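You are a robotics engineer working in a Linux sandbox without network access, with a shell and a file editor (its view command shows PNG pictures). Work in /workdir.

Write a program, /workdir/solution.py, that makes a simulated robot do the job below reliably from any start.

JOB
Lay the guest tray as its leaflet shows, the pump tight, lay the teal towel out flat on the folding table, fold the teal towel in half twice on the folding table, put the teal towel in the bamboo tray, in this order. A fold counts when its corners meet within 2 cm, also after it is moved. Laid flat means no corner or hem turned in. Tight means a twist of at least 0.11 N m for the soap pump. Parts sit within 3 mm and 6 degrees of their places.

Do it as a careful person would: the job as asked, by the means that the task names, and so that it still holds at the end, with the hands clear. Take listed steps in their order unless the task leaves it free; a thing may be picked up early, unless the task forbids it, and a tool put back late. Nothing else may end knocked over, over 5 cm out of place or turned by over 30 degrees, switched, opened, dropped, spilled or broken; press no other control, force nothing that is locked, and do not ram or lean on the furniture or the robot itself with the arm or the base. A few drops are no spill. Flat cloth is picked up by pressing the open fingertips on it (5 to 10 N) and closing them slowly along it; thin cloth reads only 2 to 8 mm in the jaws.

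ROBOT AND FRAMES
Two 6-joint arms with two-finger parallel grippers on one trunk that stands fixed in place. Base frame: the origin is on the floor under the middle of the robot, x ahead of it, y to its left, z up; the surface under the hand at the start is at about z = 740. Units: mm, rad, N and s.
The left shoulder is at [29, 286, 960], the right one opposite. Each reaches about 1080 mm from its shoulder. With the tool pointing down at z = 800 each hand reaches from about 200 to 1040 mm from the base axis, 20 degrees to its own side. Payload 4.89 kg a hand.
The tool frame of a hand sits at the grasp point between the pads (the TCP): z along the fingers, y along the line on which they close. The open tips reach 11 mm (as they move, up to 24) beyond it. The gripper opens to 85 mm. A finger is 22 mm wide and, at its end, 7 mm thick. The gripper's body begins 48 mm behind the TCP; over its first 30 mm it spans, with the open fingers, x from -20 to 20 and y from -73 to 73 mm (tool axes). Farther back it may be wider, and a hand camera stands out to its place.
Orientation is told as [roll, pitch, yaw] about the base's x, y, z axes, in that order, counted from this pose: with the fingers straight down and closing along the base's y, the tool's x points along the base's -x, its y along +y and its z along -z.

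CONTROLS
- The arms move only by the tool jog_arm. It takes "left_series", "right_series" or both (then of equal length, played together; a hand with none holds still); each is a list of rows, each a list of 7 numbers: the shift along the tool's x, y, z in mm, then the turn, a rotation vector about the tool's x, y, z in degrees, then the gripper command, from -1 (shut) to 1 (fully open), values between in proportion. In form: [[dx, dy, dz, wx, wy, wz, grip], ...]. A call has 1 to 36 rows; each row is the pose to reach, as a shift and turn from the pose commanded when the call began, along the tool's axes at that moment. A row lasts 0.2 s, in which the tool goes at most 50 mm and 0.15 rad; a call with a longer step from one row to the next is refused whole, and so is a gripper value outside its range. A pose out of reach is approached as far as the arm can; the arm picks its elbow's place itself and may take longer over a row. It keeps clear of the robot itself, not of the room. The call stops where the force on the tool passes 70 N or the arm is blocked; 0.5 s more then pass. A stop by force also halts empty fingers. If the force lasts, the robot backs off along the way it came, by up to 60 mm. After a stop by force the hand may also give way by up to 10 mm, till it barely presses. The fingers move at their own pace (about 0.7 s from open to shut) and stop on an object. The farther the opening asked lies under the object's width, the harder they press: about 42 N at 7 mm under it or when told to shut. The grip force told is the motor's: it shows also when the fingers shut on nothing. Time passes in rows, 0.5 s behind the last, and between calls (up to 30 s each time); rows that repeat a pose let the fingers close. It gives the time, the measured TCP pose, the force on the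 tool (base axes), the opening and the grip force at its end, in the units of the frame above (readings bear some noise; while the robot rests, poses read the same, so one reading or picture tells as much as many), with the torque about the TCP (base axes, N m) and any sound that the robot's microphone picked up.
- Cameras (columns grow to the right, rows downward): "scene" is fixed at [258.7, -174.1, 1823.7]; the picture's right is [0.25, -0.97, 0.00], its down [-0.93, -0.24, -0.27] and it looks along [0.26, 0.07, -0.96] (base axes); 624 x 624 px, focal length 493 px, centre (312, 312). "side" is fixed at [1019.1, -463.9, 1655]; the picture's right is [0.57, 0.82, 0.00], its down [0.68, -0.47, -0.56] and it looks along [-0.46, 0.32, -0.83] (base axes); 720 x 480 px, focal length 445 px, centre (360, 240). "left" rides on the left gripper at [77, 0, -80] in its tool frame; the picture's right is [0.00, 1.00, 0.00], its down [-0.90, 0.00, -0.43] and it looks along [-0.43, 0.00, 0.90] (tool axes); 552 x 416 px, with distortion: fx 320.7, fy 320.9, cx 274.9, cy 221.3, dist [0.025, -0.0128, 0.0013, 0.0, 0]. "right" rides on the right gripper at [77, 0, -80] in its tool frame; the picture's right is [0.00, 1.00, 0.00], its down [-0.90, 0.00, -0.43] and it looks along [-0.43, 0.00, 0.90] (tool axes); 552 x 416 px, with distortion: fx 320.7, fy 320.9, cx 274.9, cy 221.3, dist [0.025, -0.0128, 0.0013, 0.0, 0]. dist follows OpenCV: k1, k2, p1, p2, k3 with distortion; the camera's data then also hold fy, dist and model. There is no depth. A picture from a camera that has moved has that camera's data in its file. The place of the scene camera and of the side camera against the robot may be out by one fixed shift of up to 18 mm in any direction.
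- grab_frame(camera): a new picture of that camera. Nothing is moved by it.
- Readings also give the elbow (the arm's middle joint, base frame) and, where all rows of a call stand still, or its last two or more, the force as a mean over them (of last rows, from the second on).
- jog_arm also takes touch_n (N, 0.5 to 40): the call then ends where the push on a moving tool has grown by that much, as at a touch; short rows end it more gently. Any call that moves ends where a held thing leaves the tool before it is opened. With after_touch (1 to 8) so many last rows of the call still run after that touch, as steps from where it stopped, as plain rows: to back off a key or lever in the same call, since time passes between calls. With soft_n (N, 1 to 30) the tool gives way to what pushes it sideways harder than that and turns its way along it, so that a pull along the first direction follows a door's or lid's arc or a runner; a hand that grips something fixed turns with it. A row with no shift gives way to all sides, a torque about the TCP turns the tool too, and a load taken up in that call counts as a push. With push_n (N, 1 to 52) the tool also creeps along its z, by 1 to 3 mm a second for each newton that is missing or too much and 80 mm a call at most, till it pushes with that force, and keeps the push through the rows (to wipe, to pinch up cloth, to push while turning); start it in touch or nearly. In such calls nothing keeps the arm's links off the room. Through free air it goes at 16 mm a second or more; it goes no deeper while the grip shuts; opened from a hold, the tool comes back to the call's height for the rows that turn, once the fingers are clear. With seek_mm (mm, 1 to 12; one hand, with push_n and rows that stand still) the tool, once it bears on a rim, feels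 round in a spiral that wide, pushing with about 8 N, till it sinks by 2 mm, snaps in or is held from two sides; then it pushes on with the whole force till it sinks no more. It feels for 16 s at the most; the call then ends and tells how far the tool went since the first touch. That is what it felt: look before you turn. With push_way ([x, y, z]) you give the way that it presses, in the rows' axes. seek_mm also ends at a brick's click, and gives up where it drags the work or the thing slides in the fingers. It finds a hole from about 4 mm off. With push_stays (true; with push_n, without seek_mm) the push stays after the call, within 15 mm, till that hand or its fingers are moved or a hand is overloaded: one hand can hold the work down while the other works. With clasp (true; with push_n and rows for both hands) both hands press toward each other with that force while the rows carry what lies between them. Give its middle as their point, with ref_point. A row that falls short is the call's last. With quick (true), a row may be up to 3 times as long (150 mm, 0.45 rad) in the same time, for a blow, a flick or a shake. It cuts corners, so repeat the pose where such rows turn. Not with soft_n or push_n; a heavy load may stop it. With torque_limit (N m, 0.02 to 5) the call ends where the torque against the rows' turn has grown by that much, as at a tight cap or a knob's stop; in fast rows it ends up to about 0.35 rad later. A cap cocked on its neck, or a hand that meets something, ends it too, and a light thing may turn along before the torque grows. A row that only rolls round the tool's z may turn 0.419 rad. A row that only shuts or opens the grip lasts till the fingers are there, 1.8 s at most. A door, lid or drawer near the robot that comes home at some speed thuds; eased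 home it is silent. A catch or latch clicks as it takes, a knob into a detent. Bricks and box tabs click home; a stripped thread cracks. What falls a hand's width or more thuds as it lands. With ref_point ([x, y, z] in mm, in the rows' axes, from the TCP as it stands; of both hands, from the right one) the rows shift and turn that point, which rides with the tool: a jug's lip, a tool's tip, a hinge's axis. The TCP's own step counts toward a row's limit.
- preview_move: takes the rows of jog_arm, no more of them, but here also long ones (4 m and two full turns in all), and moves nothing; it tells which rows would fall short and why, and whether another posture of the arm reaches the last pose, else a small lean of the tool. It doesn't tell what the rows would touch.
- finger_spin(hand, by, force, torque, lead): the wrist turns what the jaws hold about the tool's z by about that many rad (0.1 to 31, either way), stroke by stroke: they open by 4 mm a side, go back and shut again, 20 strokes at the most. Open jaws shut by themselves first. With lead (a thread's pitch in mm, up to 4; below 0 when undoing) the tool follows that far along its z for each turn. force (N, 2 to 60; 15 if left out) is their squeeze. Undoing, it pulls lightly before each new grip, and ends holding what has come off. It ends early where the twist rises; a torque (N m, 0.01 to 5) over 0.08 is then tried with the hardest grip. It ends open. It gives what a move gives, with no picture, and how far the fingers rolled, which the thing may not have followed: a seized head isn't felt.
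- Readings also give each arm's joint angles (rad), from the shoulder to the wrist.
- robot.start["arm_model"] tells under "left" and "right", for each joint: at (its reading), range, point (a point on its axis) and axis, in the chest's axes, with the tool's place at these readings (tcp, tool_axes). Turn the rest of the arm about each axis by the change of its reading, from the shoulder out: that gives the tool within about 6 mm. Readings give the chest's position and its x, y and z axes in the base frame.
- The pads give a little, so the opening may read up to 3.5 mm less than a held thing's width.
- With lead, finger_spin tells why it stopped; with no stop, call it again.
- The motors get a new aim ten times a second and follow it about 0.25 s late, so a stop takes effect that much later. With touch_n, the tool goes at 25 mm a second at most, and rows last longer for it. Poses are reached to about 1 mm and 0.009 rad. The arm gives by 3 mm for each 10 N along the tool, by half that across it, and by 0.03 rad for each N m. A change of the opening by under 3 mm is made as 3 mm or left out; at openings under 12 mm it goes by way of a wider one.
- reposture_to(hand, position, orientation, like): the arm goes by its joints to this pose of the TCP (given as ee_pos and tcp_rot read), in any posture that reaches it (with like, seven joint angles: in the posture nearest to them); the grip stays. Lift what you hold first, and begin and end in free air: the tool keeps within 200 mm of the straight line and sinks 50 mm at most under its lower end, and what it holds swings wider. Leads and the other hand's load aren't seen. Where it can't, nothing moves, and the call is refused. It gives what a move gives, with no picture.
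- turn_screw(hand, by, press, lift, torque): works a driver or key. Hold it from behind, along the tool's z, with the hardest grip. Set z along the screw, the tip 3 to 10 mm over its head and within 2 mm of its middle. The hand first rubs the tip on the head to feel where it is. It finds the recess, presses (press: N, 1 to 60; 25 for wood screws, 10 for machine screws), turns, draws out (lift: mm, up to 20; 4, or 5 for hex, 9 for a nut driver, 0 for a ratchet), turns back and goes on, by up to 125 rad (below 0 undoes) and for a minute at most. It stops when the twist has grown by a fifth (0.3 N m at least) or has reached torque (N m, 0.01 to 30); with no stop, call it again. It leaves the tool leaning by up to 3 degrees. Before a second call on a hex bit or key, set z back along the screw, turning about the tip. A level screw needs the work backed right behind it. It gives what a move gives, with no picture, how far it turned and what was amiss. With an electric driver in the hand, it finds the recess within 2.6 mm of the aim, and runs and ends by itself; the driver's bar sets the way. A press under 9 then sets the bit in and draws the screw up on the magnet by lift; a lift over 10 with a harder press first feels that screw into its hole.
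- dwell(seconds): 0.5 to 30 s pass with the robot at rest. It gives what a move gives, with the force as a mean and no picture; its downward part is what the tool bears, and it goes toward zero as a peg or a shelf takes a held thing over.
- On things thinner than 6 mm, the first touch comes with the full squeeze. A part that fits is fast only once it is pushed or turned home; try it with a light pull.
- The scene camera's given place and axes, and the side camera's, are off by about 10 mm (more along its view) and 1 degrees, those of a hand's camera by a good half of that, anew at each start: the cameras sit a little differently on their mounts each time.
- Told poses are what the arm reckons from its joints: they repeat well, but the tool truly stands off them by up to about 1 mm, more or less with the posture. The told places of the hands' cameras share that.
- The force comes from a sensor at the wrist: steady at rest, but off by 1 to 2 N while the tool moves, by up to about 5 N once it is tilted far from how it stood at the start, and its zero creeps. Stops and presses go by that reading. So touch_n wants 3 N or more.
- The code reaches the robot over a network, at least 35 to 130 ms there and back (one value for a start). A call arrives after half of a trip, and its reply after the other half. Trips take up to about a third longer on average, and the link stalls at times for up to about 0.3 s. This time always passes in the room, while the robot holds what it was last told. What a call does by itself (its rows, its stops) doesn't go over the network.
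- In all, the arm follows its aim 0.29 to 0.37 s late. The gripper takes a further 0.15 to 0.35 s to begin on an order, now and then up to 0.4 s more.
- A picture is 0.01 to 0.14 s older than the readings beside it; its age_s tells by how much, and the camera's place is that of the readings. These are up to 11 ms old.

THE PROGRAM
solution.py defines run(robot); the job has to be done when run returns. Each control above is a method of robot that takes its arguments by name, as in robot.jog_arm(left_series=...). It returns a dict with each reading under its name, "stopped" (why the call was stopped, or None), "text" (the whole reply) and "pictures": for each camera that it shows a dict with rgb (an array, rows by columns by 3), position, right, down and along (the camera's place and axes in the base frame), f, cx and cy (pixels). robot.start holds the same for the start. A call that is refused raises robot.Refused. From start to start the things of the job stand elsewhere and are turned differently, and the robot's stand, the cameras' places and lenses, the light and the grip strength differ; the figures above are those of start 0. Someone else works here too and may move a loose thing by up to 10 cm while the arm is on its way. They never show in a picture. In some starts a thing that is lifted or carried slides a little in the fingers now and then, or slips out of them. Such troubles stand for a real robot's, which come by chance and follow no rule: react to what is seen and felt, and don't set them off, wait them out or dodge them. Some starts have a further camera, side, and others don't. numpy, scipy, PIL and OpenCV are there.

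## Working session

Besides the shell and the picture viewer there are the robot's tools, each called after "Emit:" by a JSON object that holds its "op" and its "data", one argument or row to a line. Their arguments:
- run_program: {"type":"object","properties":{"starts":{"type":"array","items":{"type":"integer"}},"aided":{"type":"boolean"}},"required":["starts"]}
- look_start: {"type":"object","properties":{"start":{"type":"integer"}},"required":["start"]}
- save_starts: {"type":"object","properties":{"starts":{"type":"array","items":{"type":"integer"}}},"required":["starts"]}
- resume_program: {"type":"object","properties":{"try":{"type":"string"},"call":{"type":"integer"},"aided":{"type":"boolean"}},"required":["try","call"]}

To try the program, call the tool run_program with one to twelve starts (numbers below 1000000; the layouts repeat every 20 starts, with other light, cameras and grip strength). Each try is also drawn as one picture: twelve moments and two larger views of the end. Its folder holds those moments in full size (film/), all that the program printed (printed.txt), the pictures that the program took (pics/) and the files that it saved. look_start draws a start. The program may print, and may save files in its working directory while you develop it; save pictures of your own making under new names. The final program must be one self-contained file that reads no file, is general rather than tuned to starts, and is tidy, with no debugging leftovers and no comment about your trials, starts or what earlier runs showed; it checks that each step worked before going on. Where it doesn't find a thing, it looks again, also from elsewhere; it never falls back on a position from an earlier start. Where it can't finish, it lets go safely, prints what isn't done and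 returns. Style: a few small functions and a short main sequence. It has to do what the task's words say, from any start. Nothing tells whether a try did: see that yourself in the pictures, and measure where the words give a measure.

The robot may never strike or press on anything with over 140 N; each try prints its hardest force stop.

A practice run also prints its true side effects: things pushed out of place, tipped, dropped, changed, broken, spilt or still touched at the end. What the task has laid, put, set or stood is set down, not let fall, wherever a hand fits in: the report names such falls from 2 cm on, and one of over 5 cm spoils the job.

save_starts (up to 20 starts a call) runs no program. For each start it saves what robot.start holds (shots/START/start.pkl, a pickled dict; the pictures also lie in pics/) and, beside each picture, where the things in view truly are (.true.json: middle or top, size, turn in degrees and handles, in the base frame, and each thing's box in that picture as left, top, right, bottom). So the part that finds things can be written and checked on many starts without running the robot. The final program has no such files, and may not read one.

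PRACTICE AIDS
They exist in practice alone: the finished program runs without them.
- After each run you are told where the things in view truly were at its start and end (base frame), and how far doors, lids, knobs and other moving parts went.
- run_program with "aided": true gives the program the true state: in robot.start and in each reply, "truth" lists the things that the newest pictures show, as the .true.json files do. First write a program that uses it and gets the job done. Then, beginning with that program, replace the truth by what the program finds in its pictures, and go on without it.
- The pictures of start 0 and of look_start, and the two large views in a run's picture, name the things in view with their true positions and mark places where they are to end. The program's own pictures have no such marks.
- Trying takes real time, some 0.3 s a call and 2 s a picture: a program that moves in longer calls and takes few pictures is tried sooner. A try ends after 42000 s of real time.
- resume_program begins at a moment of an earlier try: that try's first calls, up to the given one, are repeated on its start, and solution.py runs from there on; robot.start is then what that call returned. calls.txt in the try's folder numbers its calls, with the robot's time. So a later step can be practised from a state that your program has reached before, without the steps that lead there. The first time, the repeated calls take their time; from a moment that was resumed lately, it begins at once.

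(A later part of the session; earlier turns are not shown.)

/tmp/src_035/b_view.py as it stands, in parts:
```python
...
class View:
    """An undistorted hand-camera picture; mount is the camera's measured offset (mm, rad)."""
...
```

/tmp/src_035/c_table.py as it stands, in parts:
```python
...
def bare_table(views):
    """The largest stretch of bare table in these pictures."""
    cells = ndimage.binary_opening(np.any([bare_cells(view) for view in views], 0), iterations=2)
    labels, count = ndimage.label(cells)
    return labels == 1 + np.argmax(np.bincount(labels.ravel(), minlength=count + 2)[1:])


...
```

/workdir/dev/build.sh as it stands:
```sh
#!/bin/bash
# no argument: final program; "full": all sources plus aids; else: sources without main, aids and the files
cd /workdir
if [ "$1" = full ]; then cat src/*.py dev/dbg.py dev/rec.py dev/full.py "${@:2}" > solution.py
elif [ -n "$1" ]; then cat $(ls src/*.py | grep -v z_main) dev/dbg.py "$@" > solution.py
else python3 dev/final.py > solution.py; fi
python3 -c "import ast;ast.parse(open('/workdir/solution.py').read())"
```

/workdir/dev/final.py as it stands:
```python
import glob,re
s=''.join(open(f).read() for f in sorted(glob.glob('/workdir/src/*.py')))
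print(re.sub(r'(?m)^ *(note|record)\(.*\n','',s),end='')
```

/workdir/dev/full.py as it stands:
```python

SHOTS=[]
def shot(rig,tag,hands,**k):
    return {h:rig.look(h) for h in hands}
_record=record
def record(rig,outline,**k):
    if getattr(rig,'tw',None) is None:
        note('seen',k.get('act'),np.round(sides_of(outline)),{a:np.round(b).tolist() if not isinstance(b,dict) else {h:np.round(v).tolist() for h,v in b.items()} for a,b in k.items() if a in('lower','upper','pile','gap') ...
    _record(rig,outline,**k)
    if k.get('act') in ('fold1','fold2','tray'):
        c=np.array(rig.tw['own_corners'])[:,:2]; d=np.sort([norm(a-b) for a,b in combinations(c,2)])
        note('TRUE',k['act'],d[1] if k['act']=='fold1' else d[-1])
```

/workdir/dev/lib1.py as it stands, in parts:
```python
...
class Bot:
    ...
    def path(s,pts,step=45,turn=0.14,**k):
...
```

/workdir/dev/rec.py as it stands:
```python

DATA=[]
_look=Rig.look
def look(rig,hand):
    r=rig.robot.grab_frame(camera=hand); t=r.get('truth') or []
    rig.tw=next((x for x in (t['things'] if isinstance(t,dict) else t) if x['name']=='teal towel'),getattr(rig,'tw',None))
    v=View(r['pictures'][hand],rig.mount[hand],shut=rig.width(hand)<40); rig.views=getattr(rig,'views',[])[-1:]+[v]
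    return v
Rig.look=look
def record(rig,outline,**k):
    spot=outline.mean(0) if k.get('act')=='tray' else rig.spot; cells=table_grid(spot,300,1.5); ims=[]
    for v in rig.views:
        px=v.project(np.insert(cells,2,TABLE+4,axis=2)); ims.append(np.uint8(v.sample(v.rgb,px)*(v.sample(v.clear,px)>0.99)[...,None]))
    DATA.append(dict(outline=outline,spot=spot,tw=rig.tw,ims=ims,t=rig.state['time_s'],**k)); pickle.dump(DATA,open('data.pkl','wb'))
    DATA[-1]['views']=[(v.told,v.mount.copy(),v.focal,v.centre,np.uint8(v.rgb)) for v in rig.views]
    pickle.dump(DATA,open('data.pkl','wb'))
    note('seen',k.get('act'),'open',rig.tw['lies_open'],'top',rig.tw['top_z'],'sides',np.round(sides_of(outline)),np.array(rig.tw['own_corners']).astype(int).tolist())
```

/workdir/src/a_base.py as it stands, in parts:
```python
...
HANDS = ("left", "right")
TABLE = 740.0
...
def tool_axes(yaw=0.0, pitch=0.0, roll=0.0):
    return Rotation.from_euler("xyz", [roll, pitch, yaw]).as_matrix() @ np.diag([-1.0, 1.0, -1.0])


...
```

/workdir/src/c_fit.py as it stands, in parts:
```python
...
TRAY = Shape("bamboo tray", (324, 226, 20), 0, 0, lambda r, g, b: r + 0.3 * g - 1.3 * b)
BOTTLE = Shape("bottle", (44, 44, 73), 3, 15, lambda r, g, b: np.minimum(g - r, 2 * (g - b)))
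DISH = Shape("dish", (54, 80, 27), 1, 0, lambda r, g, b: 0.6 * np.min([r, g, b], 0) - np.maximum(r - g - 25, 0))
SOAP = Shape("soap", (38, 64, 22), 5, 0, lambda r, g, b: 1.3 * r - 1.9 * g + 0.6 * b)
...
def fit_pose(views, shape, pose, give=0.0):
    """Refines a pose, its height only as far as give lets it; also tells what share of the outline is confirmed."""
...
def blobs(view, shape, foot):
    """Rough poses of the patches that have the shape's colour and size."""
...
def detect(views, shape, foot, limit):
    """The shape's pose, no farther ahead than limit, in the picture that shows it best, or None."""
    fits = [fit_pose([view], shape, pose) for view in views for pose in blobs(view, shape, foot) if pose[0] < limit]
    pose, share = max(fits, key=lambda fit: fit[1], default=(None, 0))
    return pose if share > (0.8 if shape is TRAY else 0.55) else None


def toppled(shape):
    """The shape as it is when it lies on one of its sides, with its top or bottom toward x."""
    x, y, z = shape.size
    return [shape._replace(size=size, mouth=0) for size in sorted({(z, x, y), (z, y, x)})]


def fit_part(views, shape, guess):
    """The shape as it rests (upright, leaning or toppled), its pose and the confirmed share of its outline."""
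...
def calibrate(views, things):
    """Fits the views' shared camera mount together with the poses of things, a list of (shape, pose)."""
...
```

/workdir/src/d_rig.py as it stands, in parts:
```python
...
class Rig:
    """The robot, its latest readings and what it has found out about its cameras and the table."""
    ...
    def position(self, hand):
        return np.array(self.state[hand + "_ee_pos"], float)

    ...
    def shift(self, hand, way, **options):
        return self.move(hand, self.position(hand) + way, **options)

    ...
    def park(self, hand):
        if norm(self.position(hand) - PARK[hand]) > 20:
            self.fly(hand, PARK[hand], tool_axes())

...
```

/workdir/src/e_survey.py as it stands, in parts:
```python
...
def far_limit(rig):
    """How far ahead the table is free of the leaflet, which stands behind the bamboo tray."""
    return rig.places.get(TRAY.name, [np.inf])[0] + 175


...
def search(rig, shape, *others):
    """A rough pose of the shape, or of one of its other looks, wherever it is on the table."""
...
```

```bash
cd /workdir; ls runs/048_start249/pics | grep png | head -24 | tr '\n' ' '; cat > /tmp/off.py <<'E'
import sys, json, glob, os
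import numpy as np, cv2
from PIL import Image
src=''.join(open(f).read() for f in sorted(glob.glob('/workdir/src/*.py')))
def note(*a): pass
exec(compile(src,'src','exec'))
def pics(run): return {int(os.path.basename(f)[:3]) if os.path.basename(f)[3]=='_' else int(os.path.basename(f)[:4]):f for f in sorted(glob.glob(f'/workdir/runs/{run}/pics/*.png')) if 'left' in f or 'right' in f}
def load(f,mounts):
    d=json.load(open(f[:-3]+'json')); d['rgb']=np.array(Image.open(f).convert('RGB'))
    return View(d,mounts['left' if 'left' in f else 'right'])
class R: pass
def setup(run):
    P=pics(run); keys=[k for k in sorted(P) if k>0]
    mounts={h:np.zeros(6) for h in HANDS}
    rig=R(); rig.places={}; rig.mount=mounts
    views=[load(P[k],mounts) for k in keys[:4]]
    rig.bare=bare_table(views)
    for shape in (TRAY,BOTTLE,DISH,SOAP):
        rig.places[shape.name]=detect(views,shape,TABLE+4*(shape is not TRAY),far_limit(rig)+50)
    for ks,shapes in ((keys[4:9],[TRAY]),(keys[9:14],[BOTTLE,DISH,SOAP])):
        vs=[load(P[k],mounts) for k in ks]
        poses,share=calibrate(vs,[(s,rig.places[s.name]) for s in shapes])
        rig.places.update({s.name:p for s,p in zip(shapes,poses)})
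    return rig,P,keys
E
cat > /tmp/t1.py <<'E'
exec(open('/tmp/off.py').read())
np.set_printoptions(precision=2,suppress=True,linewidth=200)
rig,P,keys=setup('048_start249'); print(rig.places,rig.mount)
L=lambda k: load(P[k],rig.mount)
for a,b,g in ((292,295,(290,480)),(316,318,(270,455)),(339,341,(270,455)),(362,364,(270,455)),(249,251,(315,373)),(233,236,(580,-320))):
    look,pose,share=fit_part([L(b),L(a)],DISH,np.r_[g,744,0]); print(a,b,look.size,pose,share)
for ks in ((226,227,229,230),(280,281,283,284),(243,),(245,),(262,),(271,),(273,),(370,),(373,)):
    vs=[L(k) for k in ks]
    for look in (DISH,*toppled(DISH)):
        fits=sorted([fit_pose([v],look,p) for v in vs for p in blobs(v,look,742) if p[0]<far_limit(rig)+50],key=lambda f:-f[1])
        print(ks,look.size,[(f[0][[0,1]].round(),round(f[1],2)) for f in fits[:4]])
E
python3 /tmp/t1.py
```

```text
000_left.png 000_right.png 000_scene.png 000_side.png 002_left.png 003_right.png 005_left.png 006_right.png 010_right.png 013_right.png 015_right.png 018_right.png 020_right.png 024_left.png 027_left.png 029_left.png 032_left.png 034_left.png 038_right.png 041_right.png 045_left.png 047_left.png 074_right.png 077_right.png {'bamboo tray': array([ 487.65, -331.14,  740.  ,    0.19]), 'bottle': array([526.24, 402.99, 744.  ,   0.  ]), 'dish': array([439.14, 372.03, 744.  ,  -0.05]), 'soap': array([362.  , 375.77, 744.  ,  -0.05])} {'left': array([ 2.09,  3.71, -1.23, -0.01,  0.01, -0.  ]), 'right': array([-4.85,  6.74, 11.32,  0.  ,  0.01,  0.  ])}
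292 295 (54, 80, 27) [319.94 449.67 729.27   0.  ] 0.5180180180180181
316 318 (54, 80, 27) [318.88 447.45 731.75   0.  ] 0.509090909090909
339 341 (54, 80, 27) [318.6  447.74 732.14  -0.  ] 0.502283105022831
362 364 (27, 80, 54) [573.64 461.   700.77   1.41   0.26  -0.38] 0.6666666666666666
249 251 (54, 80, 27) [444.89 397.88 780.99   1.53] 0.36
233 236 (54, 80, 27) [ 574.26 -345.59  762.23    0.68] 0.9908256880733946
(226, 227, 229, 230) (54, 80, 27) [(array([ 571., -347.]), np.float64(0.66)), (array([ 574., -349.]), np.float64(0.53)), (array([619., 452.]), np.float64(0.25)), (array([705., 549.]), np.float64(0.03))]
(226, 227, 229, 230) (27, 54, 80) [(array([ 595., -253.]), np.float64(0.59)), (array([ 587., -361.]), np.float64(0.56)), (array([ 587., -241.]), np.float64(0.55)), (array([ 588., -342.]), np.float64(0.5))]
(226, 227, 229, 230) (27, 80, 54) [(array([ 583., -336.]), np.float64(0.62)), (array([ 562., -353.]), np.float64(0.62)), (array([ 563., -354.]), np.float64(0.53)), (array([591., 457.]), np.float64(0.41))]
(280, 281, 283, 284) (54, 80, 27) [(array([ 571., -347.]), np.float64(0.66)), (array([530., 411.]), np.float64(0.62)), (array([ 574., -349.]), np.float64(0.51)), (array([ 574., -349.]), np.float64(0.51))]
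(280, 281, 283, 284) (27, 54, 80) [(array([ 588., -241.]), np.float64(0.66)), (array([ 586., -361.]), np.float64(0.56)), (array([ 580., -244.]), np.float64(0.54)), (array([ 577., -351.]), np.float64(0.53))]
(280, 281, 283, 284) (27, 80, 54) [(array([ 583., -336.]), np.float64(0.62)), (array([529., 416.]), np.float64(0.56)), (array([ 571., -347.]), np.float64(0.51)), (array([ 571., -347.]), np.float64(0.51))]
(243,) (54, 80, 27) [(array([336., 456.]), np.float64(0.42)), (array([594.,   2.]), np.float64(0.35)), (array([594.,   3.]), np.float64(0.27)), (array([581.,  -7.]), np.float64(0.26))]
(243,) (27, 54, 80) [(array([364., 376.]), np.float64(0.54)), (array([337., 455.]), np.float64(0.47)), (array([477., 420.]), np.float64(0.34)), (array([571., 456.]), np.float64(0.29))]
(243,) (27, 80, 54) [(array([337., 462.]), np.float64(0.48)), (array([523., 422.]), np.float64(0.33)), (array([597.,   9.]), np.float64(0.22)), (array([338., 450.]), np.float64(0.15))]
(245,) (54, 80, 27) [(array([324., 451.]), np.float64(0.55)), (array([654., 639.]), np.float64(0.05)), (array([413., 642.]), np.float64(0.04)), (array([569., 728.]), np.float64(0.03))]
(245,) (27, 54, 80) [(array([363., 373.]), np.float64(0.6)), (array([504., 430.]), np.float64(0.35)), (array([346., 449.]), np.float64(0.21)), (array([331., 438.]), np.float64(0.21))]
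(245,) (27, 80, 54) [(array([513., 430.]), np.float64(0.48)), (array([343., 451.]), np.float64(0.27)), (array([564., 711.]), np.float64(0.07)), (array([498., 650.]), np.float64(0.07))]
(262,) (54, 80, 27) [(array([623., 378.]), np.float64(0.15)), (array([518., 560.]), np.float64(0.05)), (array([459., 551.]), np.float64(0.03)), (array([521., 607.]), np.float64(0.02))]
(262,) (27, 54, 80) [(array([356., 370.]), np.float64(0.73)), (array([492., 415.]), np.float64(0.38)), (array([544., 334.]), np.float64(0.35)), (array([489.,  47.]), np.float64(0.31))]
(262,) (27, 80, 54) [(array([506.,  12.]), np.float64(0.24)), (array([507., 415.]), np.float64(0.19)), (array([386., 517.]), np.float64(0.12)), (array([621., 371.]), np.float64(0.08))]
(271,) (54, 80, 27) [(array([457., 555.]), np.float64(0.05)), (array([389., 571.]), np.float64(0.04)), (array([522., 568.]), np.float64(0.02)), (array([509., 614.]), np.float64(0.02))]
(271,) (27, 54, 80) [(array([355., 372.]), np.float64(0.48)), (array([483.,  58.]), np.float64(0.13)), (array([444., 544.]), np.float64(0.07)), (array([506., 625.]), np.float64(0.07))]
(271,) (27, 80, 54) [(array([504.,  -3.]), np.float64(0.11)), (array([450., 615.]), np.float64(0.06)), (array([455., 560.]), np.float64(0.05)), (array([374., 562.]), np.float64(0.05))]
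(273,) (54, 80, 27) [(array([319., 464.]), np.float64(0.35)), (array([570., 646.]), np.float64(0.04)), (array([574., 641.]), np.float64(0.04)), (array([568., 588.]), np.float64(0.03))]
(273,) (27, 54, 80) [(array([335., 479.]), np.float64(0.69)), (array([331., 464.]), np.float64(0.22)), (array([491., 420.]), np.float64(0.08)), (array([497., 636.]), np.float64(0.08))]
(273,) (27, 80, 54) [(array([361., 477.]), np.float64(0.66)), (array([514., 430.]), np.float64(0.46)), (array([565., 721.]), np.float64(0.05)), (array([419., 635.]), np.float64(0.05))]
(370,) (54, 80, 27) []
(370,) (27, 54, 80) [(array([661., 620.]), np.float64(0.04)), (array([637., 590.]), np.float64(0.02)), (array([709., 251.]), np.float64(0.0))]
(370,) (27, 80, 54) []
(373,) (54, 80, 27) []
(373,) (27, 54, 80) [(array([556., 413.]), np.float64(0.52)), (array([556., 413.]), np.float64(0.52)), (array([648., 648.]), np.float64(0.04))]
(373,) (27, 80, 54) [(array([556., 400.]), np.float64(0.58))]
```

```bash
cd /workdir; cat runs/03[5-9]_*/log.txt runs/04[0-7]_*/log.txt 2>/dev/null | grep " locate " > /tmp/loc.txt; wc -l /tmp/loc.txt; python3 - <<'E'
import re,ast
rows=[]
for l in open('/tmp/loc.txt'):
    m=re.search(r'locate (\w+) (\w+) (\(.*?\)) (\[.*?\]) ([\d.]+)',l)
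    if not m: continue
    rows.append((float(m[5]),m[1],m[2],m[3],ast.literal_eval(m[4])))
rows.sort()
for r in rows:
    if r[0]<0.8 or r[4][2]<738 or len(r[4])>4: print(r)
print(len(rows))
E
```

```text
579 /tmp/loc.txt
(0.0, 'soap', 'right', '(38, 64, 22)', [450.0, 56.0, 740.0, -0.53])
(0.0, 'soap', 'right', '(38, 64, 22)', [519.83, 303.42, 744.0, -0.07])
(0.0, 'soap', 'right', '(38, 64, 22)', [574.0, 204.0, 740.0, 0.01])
(0.07, 'bottle', 'right', '(44, 44, 73)', [586.04, 260.24, 729.55, 1.28])
(0.08, 'bottle', 'left', '(44, 44, 73)', [583.76, 259.9, 730.22, 1.24])
(0.09, 'bottle', 'right', '(44, 44, 73)', [547.2, -8.44, 729.09, 0.06])
(0.1, 'bottle', 'right', '(44, 44, 73)', [565.34, 273.2, 681.04, 1.49])
(0.12, 'bottle', 'right', '(44, 44, 73)', [590.85, 269.57, 686.39, 1.44])
(0.2, 'dish', 'right', '(27, 54, 80)', [549.4, 327.59, 741.98, 1.46, 0.05, -0.29])
(0.2, 'soap', 'left', '(38, 64, 22)', [1162.92, -372.61, 733.36, 1.56])
(0.2, 'soap', 'right', '(22, 38, 64)', [596.52, 94.99, 759.6, 1.27, 0.37, 0.02])
(0.27, 'soap', 'left', '(38, 64, 22)', [510.83, 416.22, 758.12, 0.8])
(0.31, 'dish', 'right', '(54, 80, 27)', [523.3, 417.99, 720.58, 1.53])
(0.32, 'dish', 'right', '(54, 80, 27)', [820.81, -145.07, 662.12, -1.54])
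(0.33, 'soap', 'right', '(38, 64, 22)', [709.22, -193.82, 752.86, 0.23])
(0.34, 'dish', 'right', '(54, 80, 27)', [533.17, 416.79, 722.16, 1.53])
(0.34, 'dish', 'right', '(54, 80, 27)', [534.92, 417.5, 720.01, 1.53])
(0.35, 'dish', 'right', '(54, 80, 27)', [558.33, 426.22, 694.3, -1.62])
(0.36, 'dish', 'left', '(27, 54, 80)', [469.21, 358.91, 738.43, 0.28, -0.09, 0.06])
(0.38, 'dish', 'right', '(54, 80, 27)', [460.82, 402.99, 765.46, -1.61])
(0.39, 'bottle', 'left', '(44, 44, 73)', [581.43, 320.38, 741.91, -0.03])
(0.39, 'dish', 'left', '(27, 80, 54)', [499.98, 163.05, 709.25, 1.47, 0.15, -0.27])
(0.39, 'soap', 'left', '(38, 64, 22)', [933.27, -75.06, 751.65, -0.21])
(0.4, 'soap', 'right', '(38, 64, 22)', [675.22, -153.64, 744.06, -1.58])
(0.41, 'dish', 'right', '(54, 80, 27)', [554.57, 424.77, 698.64, 1.52])
(0.42, 'bottle', 'left', '(44, 44, 73)', [580.72, 320.16, 743.32, 1.55])
(0.43, 'soap', 'left', '(38, 64, 22)', [500.99, 408.4, 760.7, 0.8])
(0.46, 'bottle', 'left', '(44, 44, 73)', [580.58, 320.62, 744.73, 1.47])
(0.46, 'bottle', 'left', '(44, 44, 73)', [580.66, 320.36, 744.03, -0.13])
(0.47, 'soap', 'left', '(22, 38, 64)', [803.68, 87.68, 758.71, -0.14, -0.19, 0.31])
(0.47, 'soap', 'right', '(38, 64, 22)', [701.77, -197.14, 741.18, -0.09])
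(0.48, 'bottle', 'left', '(44, 44, 73)', [580.8, 320.45, 743.15, 1.48])
(0.48, 'dish', 'right', '(54, 80, 27)', [538.19, 288.01, 726.35, -0.05])
(0.52, 'soap', 'right', '(38, 64, 22)', [769.68, -317.69, 703.95, -0.01])
(0.54, 'bottle', 'left', '(44, 44, 73)', [617.0, 406.27, 744.31, 0.03])
(0.55, 'bottle', 'left', '(44, 44, 73)', [580.81, 320.38, 742.63, 1.5])
(0.57, 'bottle', 'right', '(44, 44, 73)', [510.25, 343.37, 745.14, 0.17])
(0.57, 'bottle', 'right', '(44, 44, 73)', [673.76, 444.58, 742.47, 0.03])
(0.6, 'dish', 'right', '(27, 54, 80)', [794.25, -144.2, 720.55, -1.72, -0.1, -0.51])
(0.61, 'bottle', 'right', '(73, 44, 44)', [524.06, 355.13, 746.44, 1.01, 0.17, 0.01])
(0.61, 'bottle', 'right', '(73, 44, 44)', [598.9, 174.05, 738.47, 0.66, 0.01, -0.1])
(0.61, 'dish', 'right', '(54, 80, 27)', [359.97, 71.78, 744.97, 0.53])
(0.63, 'bottle', 'left', '(73, 44, 44)', [551.87, 384.1, 740.97, -1.29, -0.01, 0.24])
(0.63, 'bottle', 'right', '(44, 44, 73)', [527.9, 333.38, 745.57, 1.41])
(0.63, 'bottle', 'right', '(44, 44, 73)', [534.83, 298.84, 744.55, 0.28])
(0.64, 'bottle', 'left', '(73, 44, 44)', [581.86, 385.4, 748.55, 1.41, 0.21, -0.04])
(0.65, 'bottle', 'right', '(44, 44, 73)', [579.72, 249.21, 744.33, 0.05])
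(0.66, 'bottle', 'left', '(44, 44, 73)', [580.28, 319.96, 744.08, 1.49])
(0.66, 'bottle', 'right', '(73, 44, 44)', [505.44, -89.62, 737.17, -1.57, -0.01, 0.06])
(0.67, 'bottle', 'left', '(73, 44, 44)', [535.74, 354.06, 744.94, -0.81, 0.1, -0.04])
(0.67, 'bottle', 'right', '(44, 44, 73)', [570.31, 257.17, 746.25, 1.47])
(0.68, 'bottle', 'left', '(44, 44, 73)', [580.42, 319.7, 744.41, 1.5])
(0.68, 'bottle', 'left', '(44, 44, 73)', [616.56, 406.55, 744.5, 0.06])
(0.68, 'bottle', 'right', '(44, 44, 73)', [527.89, 333.64, 745.37, 1.42])
(0.68, 'soap', 'left', '(22, 64, 38)', [493.45, 265.86, 726.09, -0.07, 0.14, 0.01])
(0.7, 'bottle', 'left', '(73, 44, 44)', [543.93, 381.07, 741.49, -1.29, -0.03, 0.02])
(0.7, 'bottle', 'left', '(73, 44, 44)', [545.04, 382.28, 740.76, -1.29, -0.0, 0.05])
(0.7, 'bottle', 'left', '(73, 44, 44)', [545.11, 382.49, 741.16, -1.29, 0.0, 0.05])
(0.7, 'bottle', 'right', '(44, 44, 73)', [367.41, -23.81, 741.3, 1.58])
(0.7, 'bottle', 'right', '(44, 44, 73)', [524.36, 294.25, 745.18, -0.01])
(0.7, 'bottle', 'right', '(44, 44, 73)', [528.0, 332.85, 746.74, 1.41])
(0.7, 'bottle', 'right', '(73, 44, 44)', [511.7, 287.03, 739.75, -1.32, 0.0, 0.17])
(0.71, 'soap', 'left', '(38, 64, 22)', [510.51, 407.52, 744.97, 0.01])
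(0.71, 'soap', 'right', '(38, 64, 22)', [751.99, -294.04, 767.75, -0.0])
(0.72, 'bottle', 'left', '(44, 44, 73)', [594.72, 138.97, 739.28, 1.53])
(0.72, 'bottle', 'right', '(44, 44, 73)', [571.1, 255.94, 744.47, 1.5])
(0.72, 'bottle', 'right', '(73, 44, 44)', [511.08, 286.96, 739.45, -1.32, -0.01, 0.15])
(0.72, 'bottle', 'right', '(73, 44, 44)', [569.31, -283.51, 757.48, -1.19, 0.0, 0.04])
(0.73, 'bottle', 'left', '(73, 44, 44)', [506.51, 286.16, 741.57, -1.31, -0.01, 0.06])
(0.73, 'bottle', 'right', '(44, 44, 73)', [402.46, -255.12, 740.43, -0.01])
(0.73, 'bottle', 'right', '(73, 44, 44)', [511.9, 202.4, 742.11, 1.14, 0.01, -0.04])
(0.73, 'bottle', 'right', '(73, 44, 44)', [586.24, 316.49, 736.26, 1.44, 0.0, -0.12])
(0.73, 'soap', 'left', '(38, 64, 22)', [511.33, 407.54, 744.82, 0.01])
(0.74, 'bottle', 'left', '(73, 44, 44)', [444.83, 427.57, 748.0, -1.43, -0.23, -0.01])
(0.74, 'bottle', 'right', '(44, 44, 73)', [570.98, 256.26, 744.28, 1.49])
(0.75, 'bottle', 'right', '(44, 44, 73)', [362.37, -100.57, 741.33, -1.55, -0.04, -0.0])
(0.75, 'bottle', 'right', '(44, 44, 73)', [534.75, 334.71, 745.06, -0.16, -0.09, 0.02])
(0.75, 'bottle', 'right', '(44, 44, 73)', [578.95, 249.86, 745.58, 0.05])
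(0.75, 'bottle', 'right', '(73, 44, 44)', [506.73, 286.6, 740.46, -1.32, 0.01, 0.05])
(0.75, 'soap', 'right', '(38, 64, 22)', [752.93, -291.33, 768.58, -0.02])
(0.76, 'bottle', 'left', '(73, 44, 44)', [540.21, 395.26, 744.95, -0.06, -0.01, -0.22])
(0.76, 'bottle', 'right', '(44, 44, 73)', [494.28, -264.93, 740.99, 0.05])
(0.76, 'bottle', 'right', '(44, 44, 73)', [570.04, 252.24, 744.61, 1.5])
(0.76, 'bottle', 'right', '(73, 44, 44)', [363.12, -67.27, 738.85, 1.55, 0.01, -0.05])
(0.76, 'soap', 'left', '(22, 64, 38)', [463.3, 363.02, 732.82, 0.06, 0.08, 0.01])
(0.76, 'soap', 'left', '(22, 64, 38)', [506.54, 413.75, 745.46, 0.8, 0.0, -0.02])
(0.77, 'bottle', 'left', '(44, 44, 73)', [537.23, 464.5, 745.11, 1.55])
(0.77, 'bottle', 'left', '(73, 44, 44)', [492.27, 417.77, 759.34, -0.46, 0.07, -0.3])
(0.77, 'bottle', 'left', '(73, 44, 44)', [582.55, 309.55, 738.63, 1.45, 0.04, -0.03])
(0.77, 'bottle', 'left', '(73, 44, 44)', [638.64, 284.06, 744.01, -0.39, 0.16, 0.11])
(0.77, 'soap', 'right', '(22, 64, 38)', [681.56, -160.17, 734.66, 1.8, 0.12, 0.32])
(0.78, 'dish', 'left', '(27, 80, 54)', [488.69, 353.21, 749.84, -0.95, -0.19, -0.1])
(0.79, 'bottle', 'left', '(73, 44, 44)', [444.68, 425.55, 747.36, -1.43, -0.17, 0.01])
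(0.79, 'bottle', 'left', '(73, 44, 44)', [516.83, 374.84, 740.88, -0.07, -0.11, 0.06])
(0.79, 'bottle', 'left', '(73, 44, 44)', [517.04, 375.38, 739.69, -0.08, -0.14, 0.08])
(0.79, 'bottle', 'left', '(73, 44, 44)', [584.11, 388.67, 748.08, 1.41, 0.21, -0.08])
(0.79, 'bottle', 'right', '(44, 44, 73)', [447.08, -143.57, 740.43, 0.04, -0.0, 0.08])
(0.79, 'bottle', 'right', '(73, 44, 44)', [497.83, -274.06, 738.36, 1.55, 0.0, -0.03])
(0.79, 'bottle', 'right', '(73, 44, 44)', [577.99, 300.47, 749.8, 1.48, 0.28, -0.06])
(0.8, 'bottle', 'left', '(73, 44, 44)', [492.35, 413.78, 756.31, -0.47, 0.15, -0.39])
(0.8, 'bottle', 'right', '(44, 44, 73)', [592.76, 255.93, 744.25, 0.05, -0.09, 0.03])
(0.8, 'bottle', 'right', '(73, 44, 44)', [531.96, 75.29, 738.81, -1.57, -0.01, 0.04])
(0.8, 'bottle', 'right', '(73, 44, 44)', [596.12, 197.34, 738.5, 1.56, 0.01, -0.05])
(0.81, 'bottle', 'left', '(73, 44, 44)', [512.05, 348.08, 746.22, 0.96, 0.16, -0.12])
(0.81, 'bottle', 'left', '(73, 44, 44)', [515.22, 374.71, 740.81, -0.07, -0.09, 0.06])
(0.81, 'bottle', 'left', '(73, 44, 44)', [516.68, 371.44, 740.31, -0.07, -0.12, -0.02])
(0.81, 'bottle', 'left', '(73, 44, 44)', [589.0, 400.18, 745.93, 0.68, -0.06, 0.06])
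(0.81, 'bottle', 'left', '(73, 44, 44)', [619.1, 379.0, 741.17, 0.83, -0.01, -0.04])
(0.82, 'bottle', 'left', '(73, 44, 44)', [512.47, 370.38, 740.86, -0.06, -0.05, -0.05])
(0.82, 'bottle', 'left', '(73, 44, 44)', [619.23, 377.37, 740.92, 0.82, 0.01, -0.04])
(0.82, 'bottle', 'right', '(44, 44, 73)', [404.97, -248.38, 740.45, -1.56, -0.05, 0.0])
(0.82, 'bottle', 'right', '(73, 44, 44)', [535.94, -50.09, 739.22, 0.09, -0.03, -0.03])
(0.83, 'bottle', 'left', '(73, 44, 44)', [529.12, 355.23, 746.41, 0.97, 0.18, -0.1])
(0.83, 'bottle', 'left', '(73, 44, 44)', [532.67, 350.67, 750.16, -0.8, 0.11, -0.09])
(0.83, 'bottle', 'right', '(44, 44, 73)', [492.57, -305.26, 739.65, 1.55, 0.05, -0.01])
(0.83, 'bottle', 'right', '(44, 44, 73)', [524.97, 292.2, 744.33, -0.02, -0.05, 0.02])
(0.83, 'bottle', 'right', '(44, 44, 73)', [537.3, -88.01, 741.3, -1.56, -0.04, 0.01])
(0.84, 'bottle', 'left', '(73, 44, 44)', [618.94, 380.27, 741.83, 0.84, -0.02, -0.05])
(0.84, 'bottle', 'right', '(44, 44, 73)', [438.14, -25.32, 741.31, 0.02, -0.0, 0.03])
(0.84, 'bottle', 'right', '(44, 44, 73)', [572.7, 258.84, 745.05, 1.49, -0.03, -0.03])
(0.84, 'bottle', 'right', '(73, 44, 44)', [634.94, 275.64, 751.08, -0.45, 0.14, -0.03])
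(0.85, 'bottle', 'right', '(44, 44, 73)', [474.15, 33.0, 740.33, -0.02, -0.0, -0.07])
(0.85, 'bottle', 'right', '(44, 44, 73)', [510.82, -49.58, 740.88, 0.0, -0.01, 0.04])
(0.85, 'bottle', 'right', '(44, 44, 73)', [531.92, 11.71, 740.31, 1.56, 0.04, -0.0])
(0.85, 'bottle', 'right', '(73, 44, 44)', [649.19, 213.77, 739.77, 0.08, 0.04, 0.09])
(0.86, 'bottle', 'left', '(73, 44, 44)', [589.08, 399.25, 745.96, 0.68, -0.05, 0.03])
(0.86, 'bottle', 'left', '(73, 44, 44)', [617.87, 380.38, 741.15, 0.83, 0.02, -0.04])
(0.87, 'bottle', 'right', '(44, 44, 73)', [413.15, -171.44, 740.33, 1.58, -0.04, -0.01])
(0.87, 'bottle', 'right', '(44, 44, 73)', [584.23, 251.15, 745.24, 0.05, -0.07, 0.02])
(0.87, 'soap', 'left', '(22, 64, 38)', [346.54, 374.83, 744.84, 0.32, -0.01, 0.01])
(0.88, 'bottle', 'left', '(73, 44, 44)', [541.59, 404.13, 745.42, -0.05, 0.0, 0.08])
(0.88, 'bottle', 'right', '(44, 44, 73)', [522.33, 293.1, 745.51, 1.54, -0.03, -0.01])
(0.88, 'bottle', 'right', '(44, 44, 73)', [572.22, 258.07, 745.01, 1.5, -0.02, -0.02])
(0.89, 'bottle', 'left', '(73, 44, 44)', [628.11, 437.13, 746.69, 0.03, 0.17, -0.0])
(0.89, 'bottle', 'right', '(73, 44, 44)', [655.67, 210.4, 738.11, 0.09, -0.15, -0.02])
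(0.9, 'bottle', 'left', '(73, 44, 44)', [630.97, 437.62, 744.06, 0.04, 0.09, -0.0])
(0.92, 'bottle', 'right', '(44, 44, 73)', [584.63, 251.06, 745.54, -1.52, 0.01, 0.07])
(0.94, 'dish', 'left', '(27, 80, 54)', [486.87, 355.94, 749.43, -0.95, -0.14, -0.09])
(0.94, 'dish', 'right', '(27, 80, 54)', [485.95, 355.77, 751.87, -0.94, -0.14, -0.1])
(0.96, 'soap', 'left', '(38, 64, 22)', [472.55, 381.54, 746.57, 0.16, 0.1, 0.01])
(0.97, 'dish', 'right', '(27, 80, 54)', [485.93, 355.68, 751.76, -0.94, -0.14, -0.1])
(0.98, 'soap', 'right', '(22, 64, 38)', [375.73, 314.73, 740.36, -0.89, -0.03, 0.0])
(1.0, 'dish', 'left', '(54, 80, 27)', [518.22, 424.5, 750.01, 0.39, -0.06, 0.13])
(1.0, 'dish', 'right', '(27, 80, 54)', [550.43, -21.78, 740.33, -0.78, -0.01, 0.0])
(1.0, 'dish', 'right', '(54, 80, 27)', [359.98, 73.53, 745.88, 0.54, -0.1, 0.09])
(1.0, 'dish', 'right', '(54, 80, 27)', [411.34, 390.64, 749.66, -1.26, 0.13, 0.03])
(1.0, 'soap', 'left', '(22, 64, 38)', [346.78, 375.0, 744.27, 0.32, -0.01, 0.01])
(1.0, 'soap', 'left', '(22, 64, 38)', [346.85, 374.82, 744.59, 0.31, -0.01, -0.01])
(1.0, 'soap', 'left', '(22, 64, 38)', [346.86, 374.81, 744.95, 0.31, -0.01, -0.01])
(1.0, 'soap', 'left', '(22, 64, 38)', [492.84, 387.66, 749.39, -1.39, 0.02, -0.14])
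(1.0, 'soap', 'left', '(22, 64, 38)', [500.1, -17.0, 741.07, -1.5, 0.02, -0.01])
(1.0, 'soap', 'left', '(38, 64, 22)', [388.42, 282.49, 748.2, -0.22, 0.08, -0.24])
(1.0, 'soap', 'right', '(22, 64, 38)', [346.68, 375.16, 744.44, 0.33, 0.01, -0.0])
(1.0, 'soap', 'right', '(22, 64, 38)', [376.69, 314.45, 739.49, -0.89, -0.02, 0.01])
(1.0, 'soap', 'right', '(22, 64, 38)', [394.86, 65.67, 741.12, 1.47, -0.0, -0.01])
(1.0, 'soap', 'right', '(22, 64, 38)', [395.61, 66.16, 740.5, 1.46, -0.02, 0.0])
(1.0, 'soap', 'right', '(22, 64, 38)', [402.31, 245.53, 744.38, 0.03, -0.01, -0.0])
(1.0, 'soap', 'right', '(22, 64, 38)', [404.51, 180.53, 744.94, 1.56, 0.0, -0.02])
(1.0, 'soap', 'right', '(22, 64, 38)', [404.68, 180.74, 745.17, 1.57, 0.0, -0.01])
(1.0, 'soap', 'right', '(22, 64, 38)', [500.59, -16.97, 740.91, -1.48, 0.01, 0.02])
521
```

```bash
cd /workdir; python3 - <<'E'
import pickle,glob,numpy as np
np.set_printoptions(precision=2,suppress=True,linewidth=200)
s=pickle.load(open(sorted(glob.glob('shots/*/start.pkl'))[0],'rb'))
print(s['arm_model']['right']); print(s['right_joint angles'], s['right_ee_pos'])
E
grep -n "set_aside\|free_spot\|search(" src/*.py
```

```text
{'at': [0.01466, 0.01833, 0.0, 1.81671, 1.83504, 1.57097, 0.01518], 'range': [[-2.96706, 2.96706], [-1.65806, 1.95477], [0.0, 0.0], [0.03491, 2.86234], [-1.15192, 4.76475], [-2.96706, 2.96706], [-3.05433, 3.05433]], 'point': [[60.0, -420.0, 0.0], [58.0, -282.0, 0.0], [58.0, -282.0, 0.0], [67.7, -412.9, 424.9], [446.1, -407.3, 322.5], [444.2, -280.3, 322.5], [544.2, -278.9, 222.5]], 'axis': [[0.0, 0.0, 1.0], [-0.0147, 0.9999, 0.0], [0.0, 0.0, 0.0], [-0.0147, 0.9999, 0.0], [0.0147, -0.9999, 0.0], [-0.9999, -0.0147, 0.0001], [-0.0001, -0.0003, -1.0]], 'slides': [False, False, False, False, False, False, False], 'tcp':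 [544.2, -278.9, 80.5], 'tool_axes': [[-1.0, 0.0004, 0.0001], [0.0004, 1.0, -0.0003], [-0.0001, -0.0003, -1.0]]}
[0.014, 0.019, 0.0, 1.817, 1.834, 1.571, 0.016] [544.2, -278.9, 1040.4]
src/e_survey.py:16:def search(rig, shape, *others):
src/e_survey.py:63:        rig.places[shape.name] = search(rig, shape) if pose is None else pose
src/e_survey.py:83:        rig.places[shape.name] = pose[:4] if share > 0.5 else search(rig, shape, *toppled(shape))
src/e_survey.py:108:        rig.places[TRAY.name] = pose if share > 0.6 else search(rig, TRAY)
src/f_parts.py:12:def free_spot(rig, hands):
src/f_parts.py:26:def set_aside(rig, hand, tipped=False):
src/f_parts.py:28:    spot = free_spot(rig, HANDS)
src/f_parts.py:42:                set_aside(rig, hand)
src/f_parts.py:84:        set_aside(rig, hand)
src/f_parts.py:131:    return hand if ready else set_aside(rig, hand, tipped=lying and not other_way)
src/g_pump.py:95:    away = free_spot(rig, HANDS) - SHOULDER["right"]
src/g_pump.py:134:            set_aside(rig, hand, tipped=True)
src/g_pump.py:142:        set_aside(rig, hand)
src/g_pump.py:159:    set_aside(rig, hand, tipped=True)
src/g_pump.py:235:        set_aside(rig, hand, tipped=True)
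```

```bash
cd /workdir; cat > /tmp/fk.py <<'E'
import pickle,glob,numpy as np
from scipy.spatial.transform import Rotation as Ro
S=pickle.load(open(sorted(glob.glob('/workdir/shots/*/start.pkl'))[0],'rb'))
def fk(hand,q):
    m=S['arm_model'][hand]; P=np.array(m['point']+[m['tcp']],float); A=np.array(m['axis'],float); T=np.array(m['tool_axes'])
    for k in range(7):
        R=Ro.from_rotvec(A[k]*(q[k]-m['at'][k])).as_matrix()
        P[k+1:]=(P[k+1:]-P[k])@R.T+P[k]; A[k+1:]=A[k+1:]@R.T; T=T@R.T
    return P+[0,0,960],T
if __name__=='__main__':
    np.set_printoptions(precision=1,suppress=True)
    print(fk('right',[0.403, 0.775, 0.0, 1.759, 3.19, 0.609, 2.321])[0])
E
python3 /tmp/fk.py; grep -rh "leant\|forearm\|hardest press" runs/*/log.txt runs/*/printed.txt 2>/dev/null | sort | uniq -c | sort -rn | head; python3 - <<'E'
import json,glob
f=sorted(glob.glob('/workdir/shots/*/*scene.true.json')+glob.glob('/workdir/shots/*/pics/*scene.true.json'))[0]
d=json.load(open(f))
for t in (d['things'] if isinstance(d,dict) else d): print({k:v for k,v in t.items() if k!='box'})
E
```

```text
[[  60.  -420.   960. ]
 [   5.9 -293.   960. ]
 [   5.9 -293.   960. ]
 [ 330.8 -296.9 1263.6]
 [ 536.7 -209.1  941.7]
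 [ 486.8  -92.3  941.7]
 [ 559.7   27.9  957.3]
 [ 559.6  154.5  892.9]]
      2 hardest press of base, trunk or arm so far: 34 N
      1 the right forearm leant on something, up to 45 N
      1 stopped in row 19 (right hand): the arm was blocked (forearm on something outside); the commanded pose is now the measured one
      1 Trouble: stopped in row 19 (right hand): the arm was blocked (forearm on something outside); the commanded pose is now the measured one
{'name': 'bamboo tray', 'centre': [556.0, -456.0, 750.0], 'size': [226.0, 324.0, 20.0], 'yaw': -100.0, 'tilt': 0, 'foot_top_z': [740.0, 760.0]}
{'name': 'square soap bottle', 'centre': [571.0, 256.0, 788.0], 'size': [44.0, 44.0, 88.0], 'yaw': -95.0, 'tilt': 0, 'foot_top_z': [744.0, 832.0]}
{'name': 'soap dish', 'centre': [483.0, 228.0, 757.0], 'size': [80.0, 54.0, 27.0], 'yaw': -95.0, 'tilt': 0, 'foot_top_z': [744.0, 771.0]}
{'name': 'guest soap', 'centre': [406.0, 235.0, 755.0], 'size': [64.0, 38.0, 22.0], 'yaw': -95.0, 'tilt': 0, 'foot_top_z': [744.0, 766.0]}
{'name': 'soap pump', 'centre': [556.0, 187.0, 801.0], 'size': [30.0, 47.0, 94.0], 'yaw': -95.0, 'tilt': 0, 'foot_top_z': [754.0, 848.0]}
{'name': 'teal towel', 'centre': [594.0, -110.0, 764.0], 'corners': [[705.0, -64.0, 754.0], [456.0, -43.0, 743.0], [451.0, -85.0, 755.0], [652.0, -179.0, 773.0]], 'top_z': 813.0, 'own_corners': [[611.0, -95.0, 743.0], [705.0, -64.0, 754.0], [593.0, -188.0, 782.0], [456.0, -43.0, 743.0]], 'lies_open': 0.24}
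{'name': 'folding table', 'top': [740.0, -330.0, 740.0], 'size': [1420.0, 780.0], 'yaw': -90.0}
{'name': 'bamboo tray', 'top': [511.0, -448.0, 745.0], 'size': [214.0, 220.0], 'yaw': -100.0}
{'name': 'soap things tray', 'centre': [488.0, 228.0, 773.0], 'size': [150.0, 250.0, 66.0], 'yaw': -95.0, 'tilt': 0, 'foot_top_z': [740.0, 806.0]}
{'name': 'guest tray leaflet', 'centre': [886.0, -125.0, 873.0], 'size': [420.0, 193.0, 265.0], 'yaw': -100.0, 'tilt': 0, 'foot_top_z': [740.0, 1005.0]}
```

```bash
cd /workdir; cat > /tmp/x1.py <<'E'
def run(robot):
    rig = Rig(robot)
    print(robot.start["text"])
    h = "right"
    for name, way in (("up", [0, 0, 100]), ("x", [120, 0, 0]), ("-y", [0, -120, 0]), ("to overview", np.array([610, -265, 1270]) - rig.position(h)), ("x-y", [100, -100, 0])):
        plan = rig.plan([{h: (rig.position(h) + way, None)}], 45)
        r = robot.preview_move(right_series=rig.rows(h, plan[h]))
        print(name, "->", r["text"][:400])
    plan = rig.plan([{h: (np.array([610, -265, 1270.]), tool_axes(0, 0.33))}], 45)
    print("turning ->", robot.preview_move(right_series=rig.rows(h, plan[h]))["text"][:400])
    rig.shift(h, np.array([120, 0, 0])); print(rig.state["text"][-400:], rig.position(h))
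    robot.grab_frame(camera="scene")
    rig.park(h); print(rig.state["text"][-300:], rig.position(h))
E
dev/build.sh /tmp/x1.py
```

```text
(no output)
```

Emit:
{"op": "resume_program", "data": {
  "try": "048_start246",
  "call": 228
}}

```text
start 246: the program ran to its end; ended at 433 s after 9 calls; force stops 0; side effects: none; picture: runs/051_start246/film.png
truly, at the start (base frame, mm): bamboo tray middle [458.0, -281.0, 750.0], turned -67.0 degrees; square soap bottle middle [471.0, 373.0, 788.0], turned -90.0 degrees; soap dish middle [386.0, 338.0, 757.0], turned -90.0 degrees; guest soap middle [309.0, 337.0, 755.0], turned -90.0 degrees; soap pump middle [463.0, 303.0, 801.0], turned -90.0 degrees; teal towel middle [455.0, 84.0, 761.0], its own corners [[472.0, 89.0, 743.0], [575.0, 89.0, 754.0], [423.0, 119.0, 780.0], [326.0, 177.0, 743.0]], 24% lying open; folding table top [640.0, -230.0, 740.0], turned -90.0 degrees; bamboo tray top [416.0, -299.0, 745.0], turned -67.0 degrees; guest tray leaflet middle [772.0, -28.0, 873.0], turned -91.0 degrees; soap things tray middle [391.0, 338.0, 773.0], turned -90.0 degrees
truly, at the end (base frame, mm): bamboo tray middle [458.0, -281.0, 750.0], turned -67.0 degrees; square soap bottle middle [536.0, -182.0, 789.0], turned -69.0 degrees; soap dish middle [577.0, -276.0, 758.0], turned -66.0 degrees; guest soap middle [290.0, 343.0, 763.0], turned -108.0 degrees; soap pump middle [528.0, -185.0, 818.0], turned -69.0 degrees; teal towel middle [455.0, 84.0, 761.0], its own corners [[472.0, 89.0, 743.0], [575.0, 89.0, 754.0], [423.0, 119.0, 780.0], [326.0, 177.0, 743.0]], 24% lying open; folding table top [640.0, -230.0, 740.0], turned -90.0 degrees; bamboo tray top [416.0, -299.0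, 745.0], turned -67.0 degrees
time_s: 425.6
left_ee_pos: [600.8, 549.7, 1249.8]
left_tcp_rot: [0.0, -0.002, -0.002]
left_wrist_force: [-0.3, 0.4, 0.2]
left_ft_torque: [-0.04, -0.01, -0.02]
left_gripper_width: 85.1
left_grasp_force: 0.1
left_joint angles: [-0.48, 0.15, 0.0, 1.133, 1.285, 1.571, -0.48]
left_elbow: [120.1, 442.9, 1380.0]
right_ee_pos: [280.2, 345.8, 917.6]
right_tcp_rot: [-0.064, -0.017, 0.971]
right_wrist_force: [-0.6, -0.3, -1.3]
right_ft_torque: [0.03, -0.1, 0.03]
right_gripper_width: 85.1
right_grasp_force: 0.0
right_joint angles: [1.141, 0.806, 0.0, 1.012, 1.824, 1.637, 0.173]
right_elbow: [181.1, -137.9, 1253.9]
right hand out of reach, approached as far as the arm can: row 1 (row 1: the arm would meet the other arm; short by 13.0 mm and 0.0 rad)
left joints allow a turn about the tool's z of: [2.443, -3.491]
right joints allow a turn about the tool's z of: [0.0, -3.142]
chest position: [-0.0, -0.0, 960.1]
chest axes: [[1.0, 0.0, 0.0], [0.0, 1.0, 0.0], [0.0, 0.0, 1.0]]
up -> right hand would fall short: row 1, 2, 3 (row 1: the arm would meet the other arm; short by 33.0 mm and 0.0 rad; no clear posture reaches the last pose from here; it does with the tool turned by [0.14, 0.209, 0.0] rad about the base axes)
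x -> every row is in reach
-y -> every row is in reach
to overview -> every row is in reach
x-y -> every row is in reach
turning -> every row is in reach

right_wrist_force: [-1.1, 0.0, -0.9]
right_ft_torque: [-0.02, -0.15, 0.01]
right_gripper_width: 85.1
right_grasp_force: 0.0
right_joint angles: [1.011, 0.923, 0.0, 0.798, 1.733, 1.634, 0.04]
right_elbow: [233.9, -129.0, 1216.9]
right joints allow a turn about the tool's z of: [2.967, -2.967]
chest position: [-0.0, -0.1, 960.1]
chest axes: [[1.0, 0.0, 0.0], [0.0, 1.0, 0.0001], [0.0, -0.0001, 1.0]] [400.  345.8 917.8]
grasp_force: 0.1
right_joint angles: [-0.482, 0.147, 0.0, 1.14, 1.29, 1.569, -0.485]
right_elbow: [117.8, -442.0, 1380.0]
right joints allow a turn about the tool's z of: [3.491, -2.443]
chest position: [-0.1, -0.0, 960.1]
chest axes: [[1.0, 0.0, 0.0001], [0.0, 1.0, -0.0001], [-0.0001, 0.0001, 1.0]] [ 600.  -550.5 1249.6]
```

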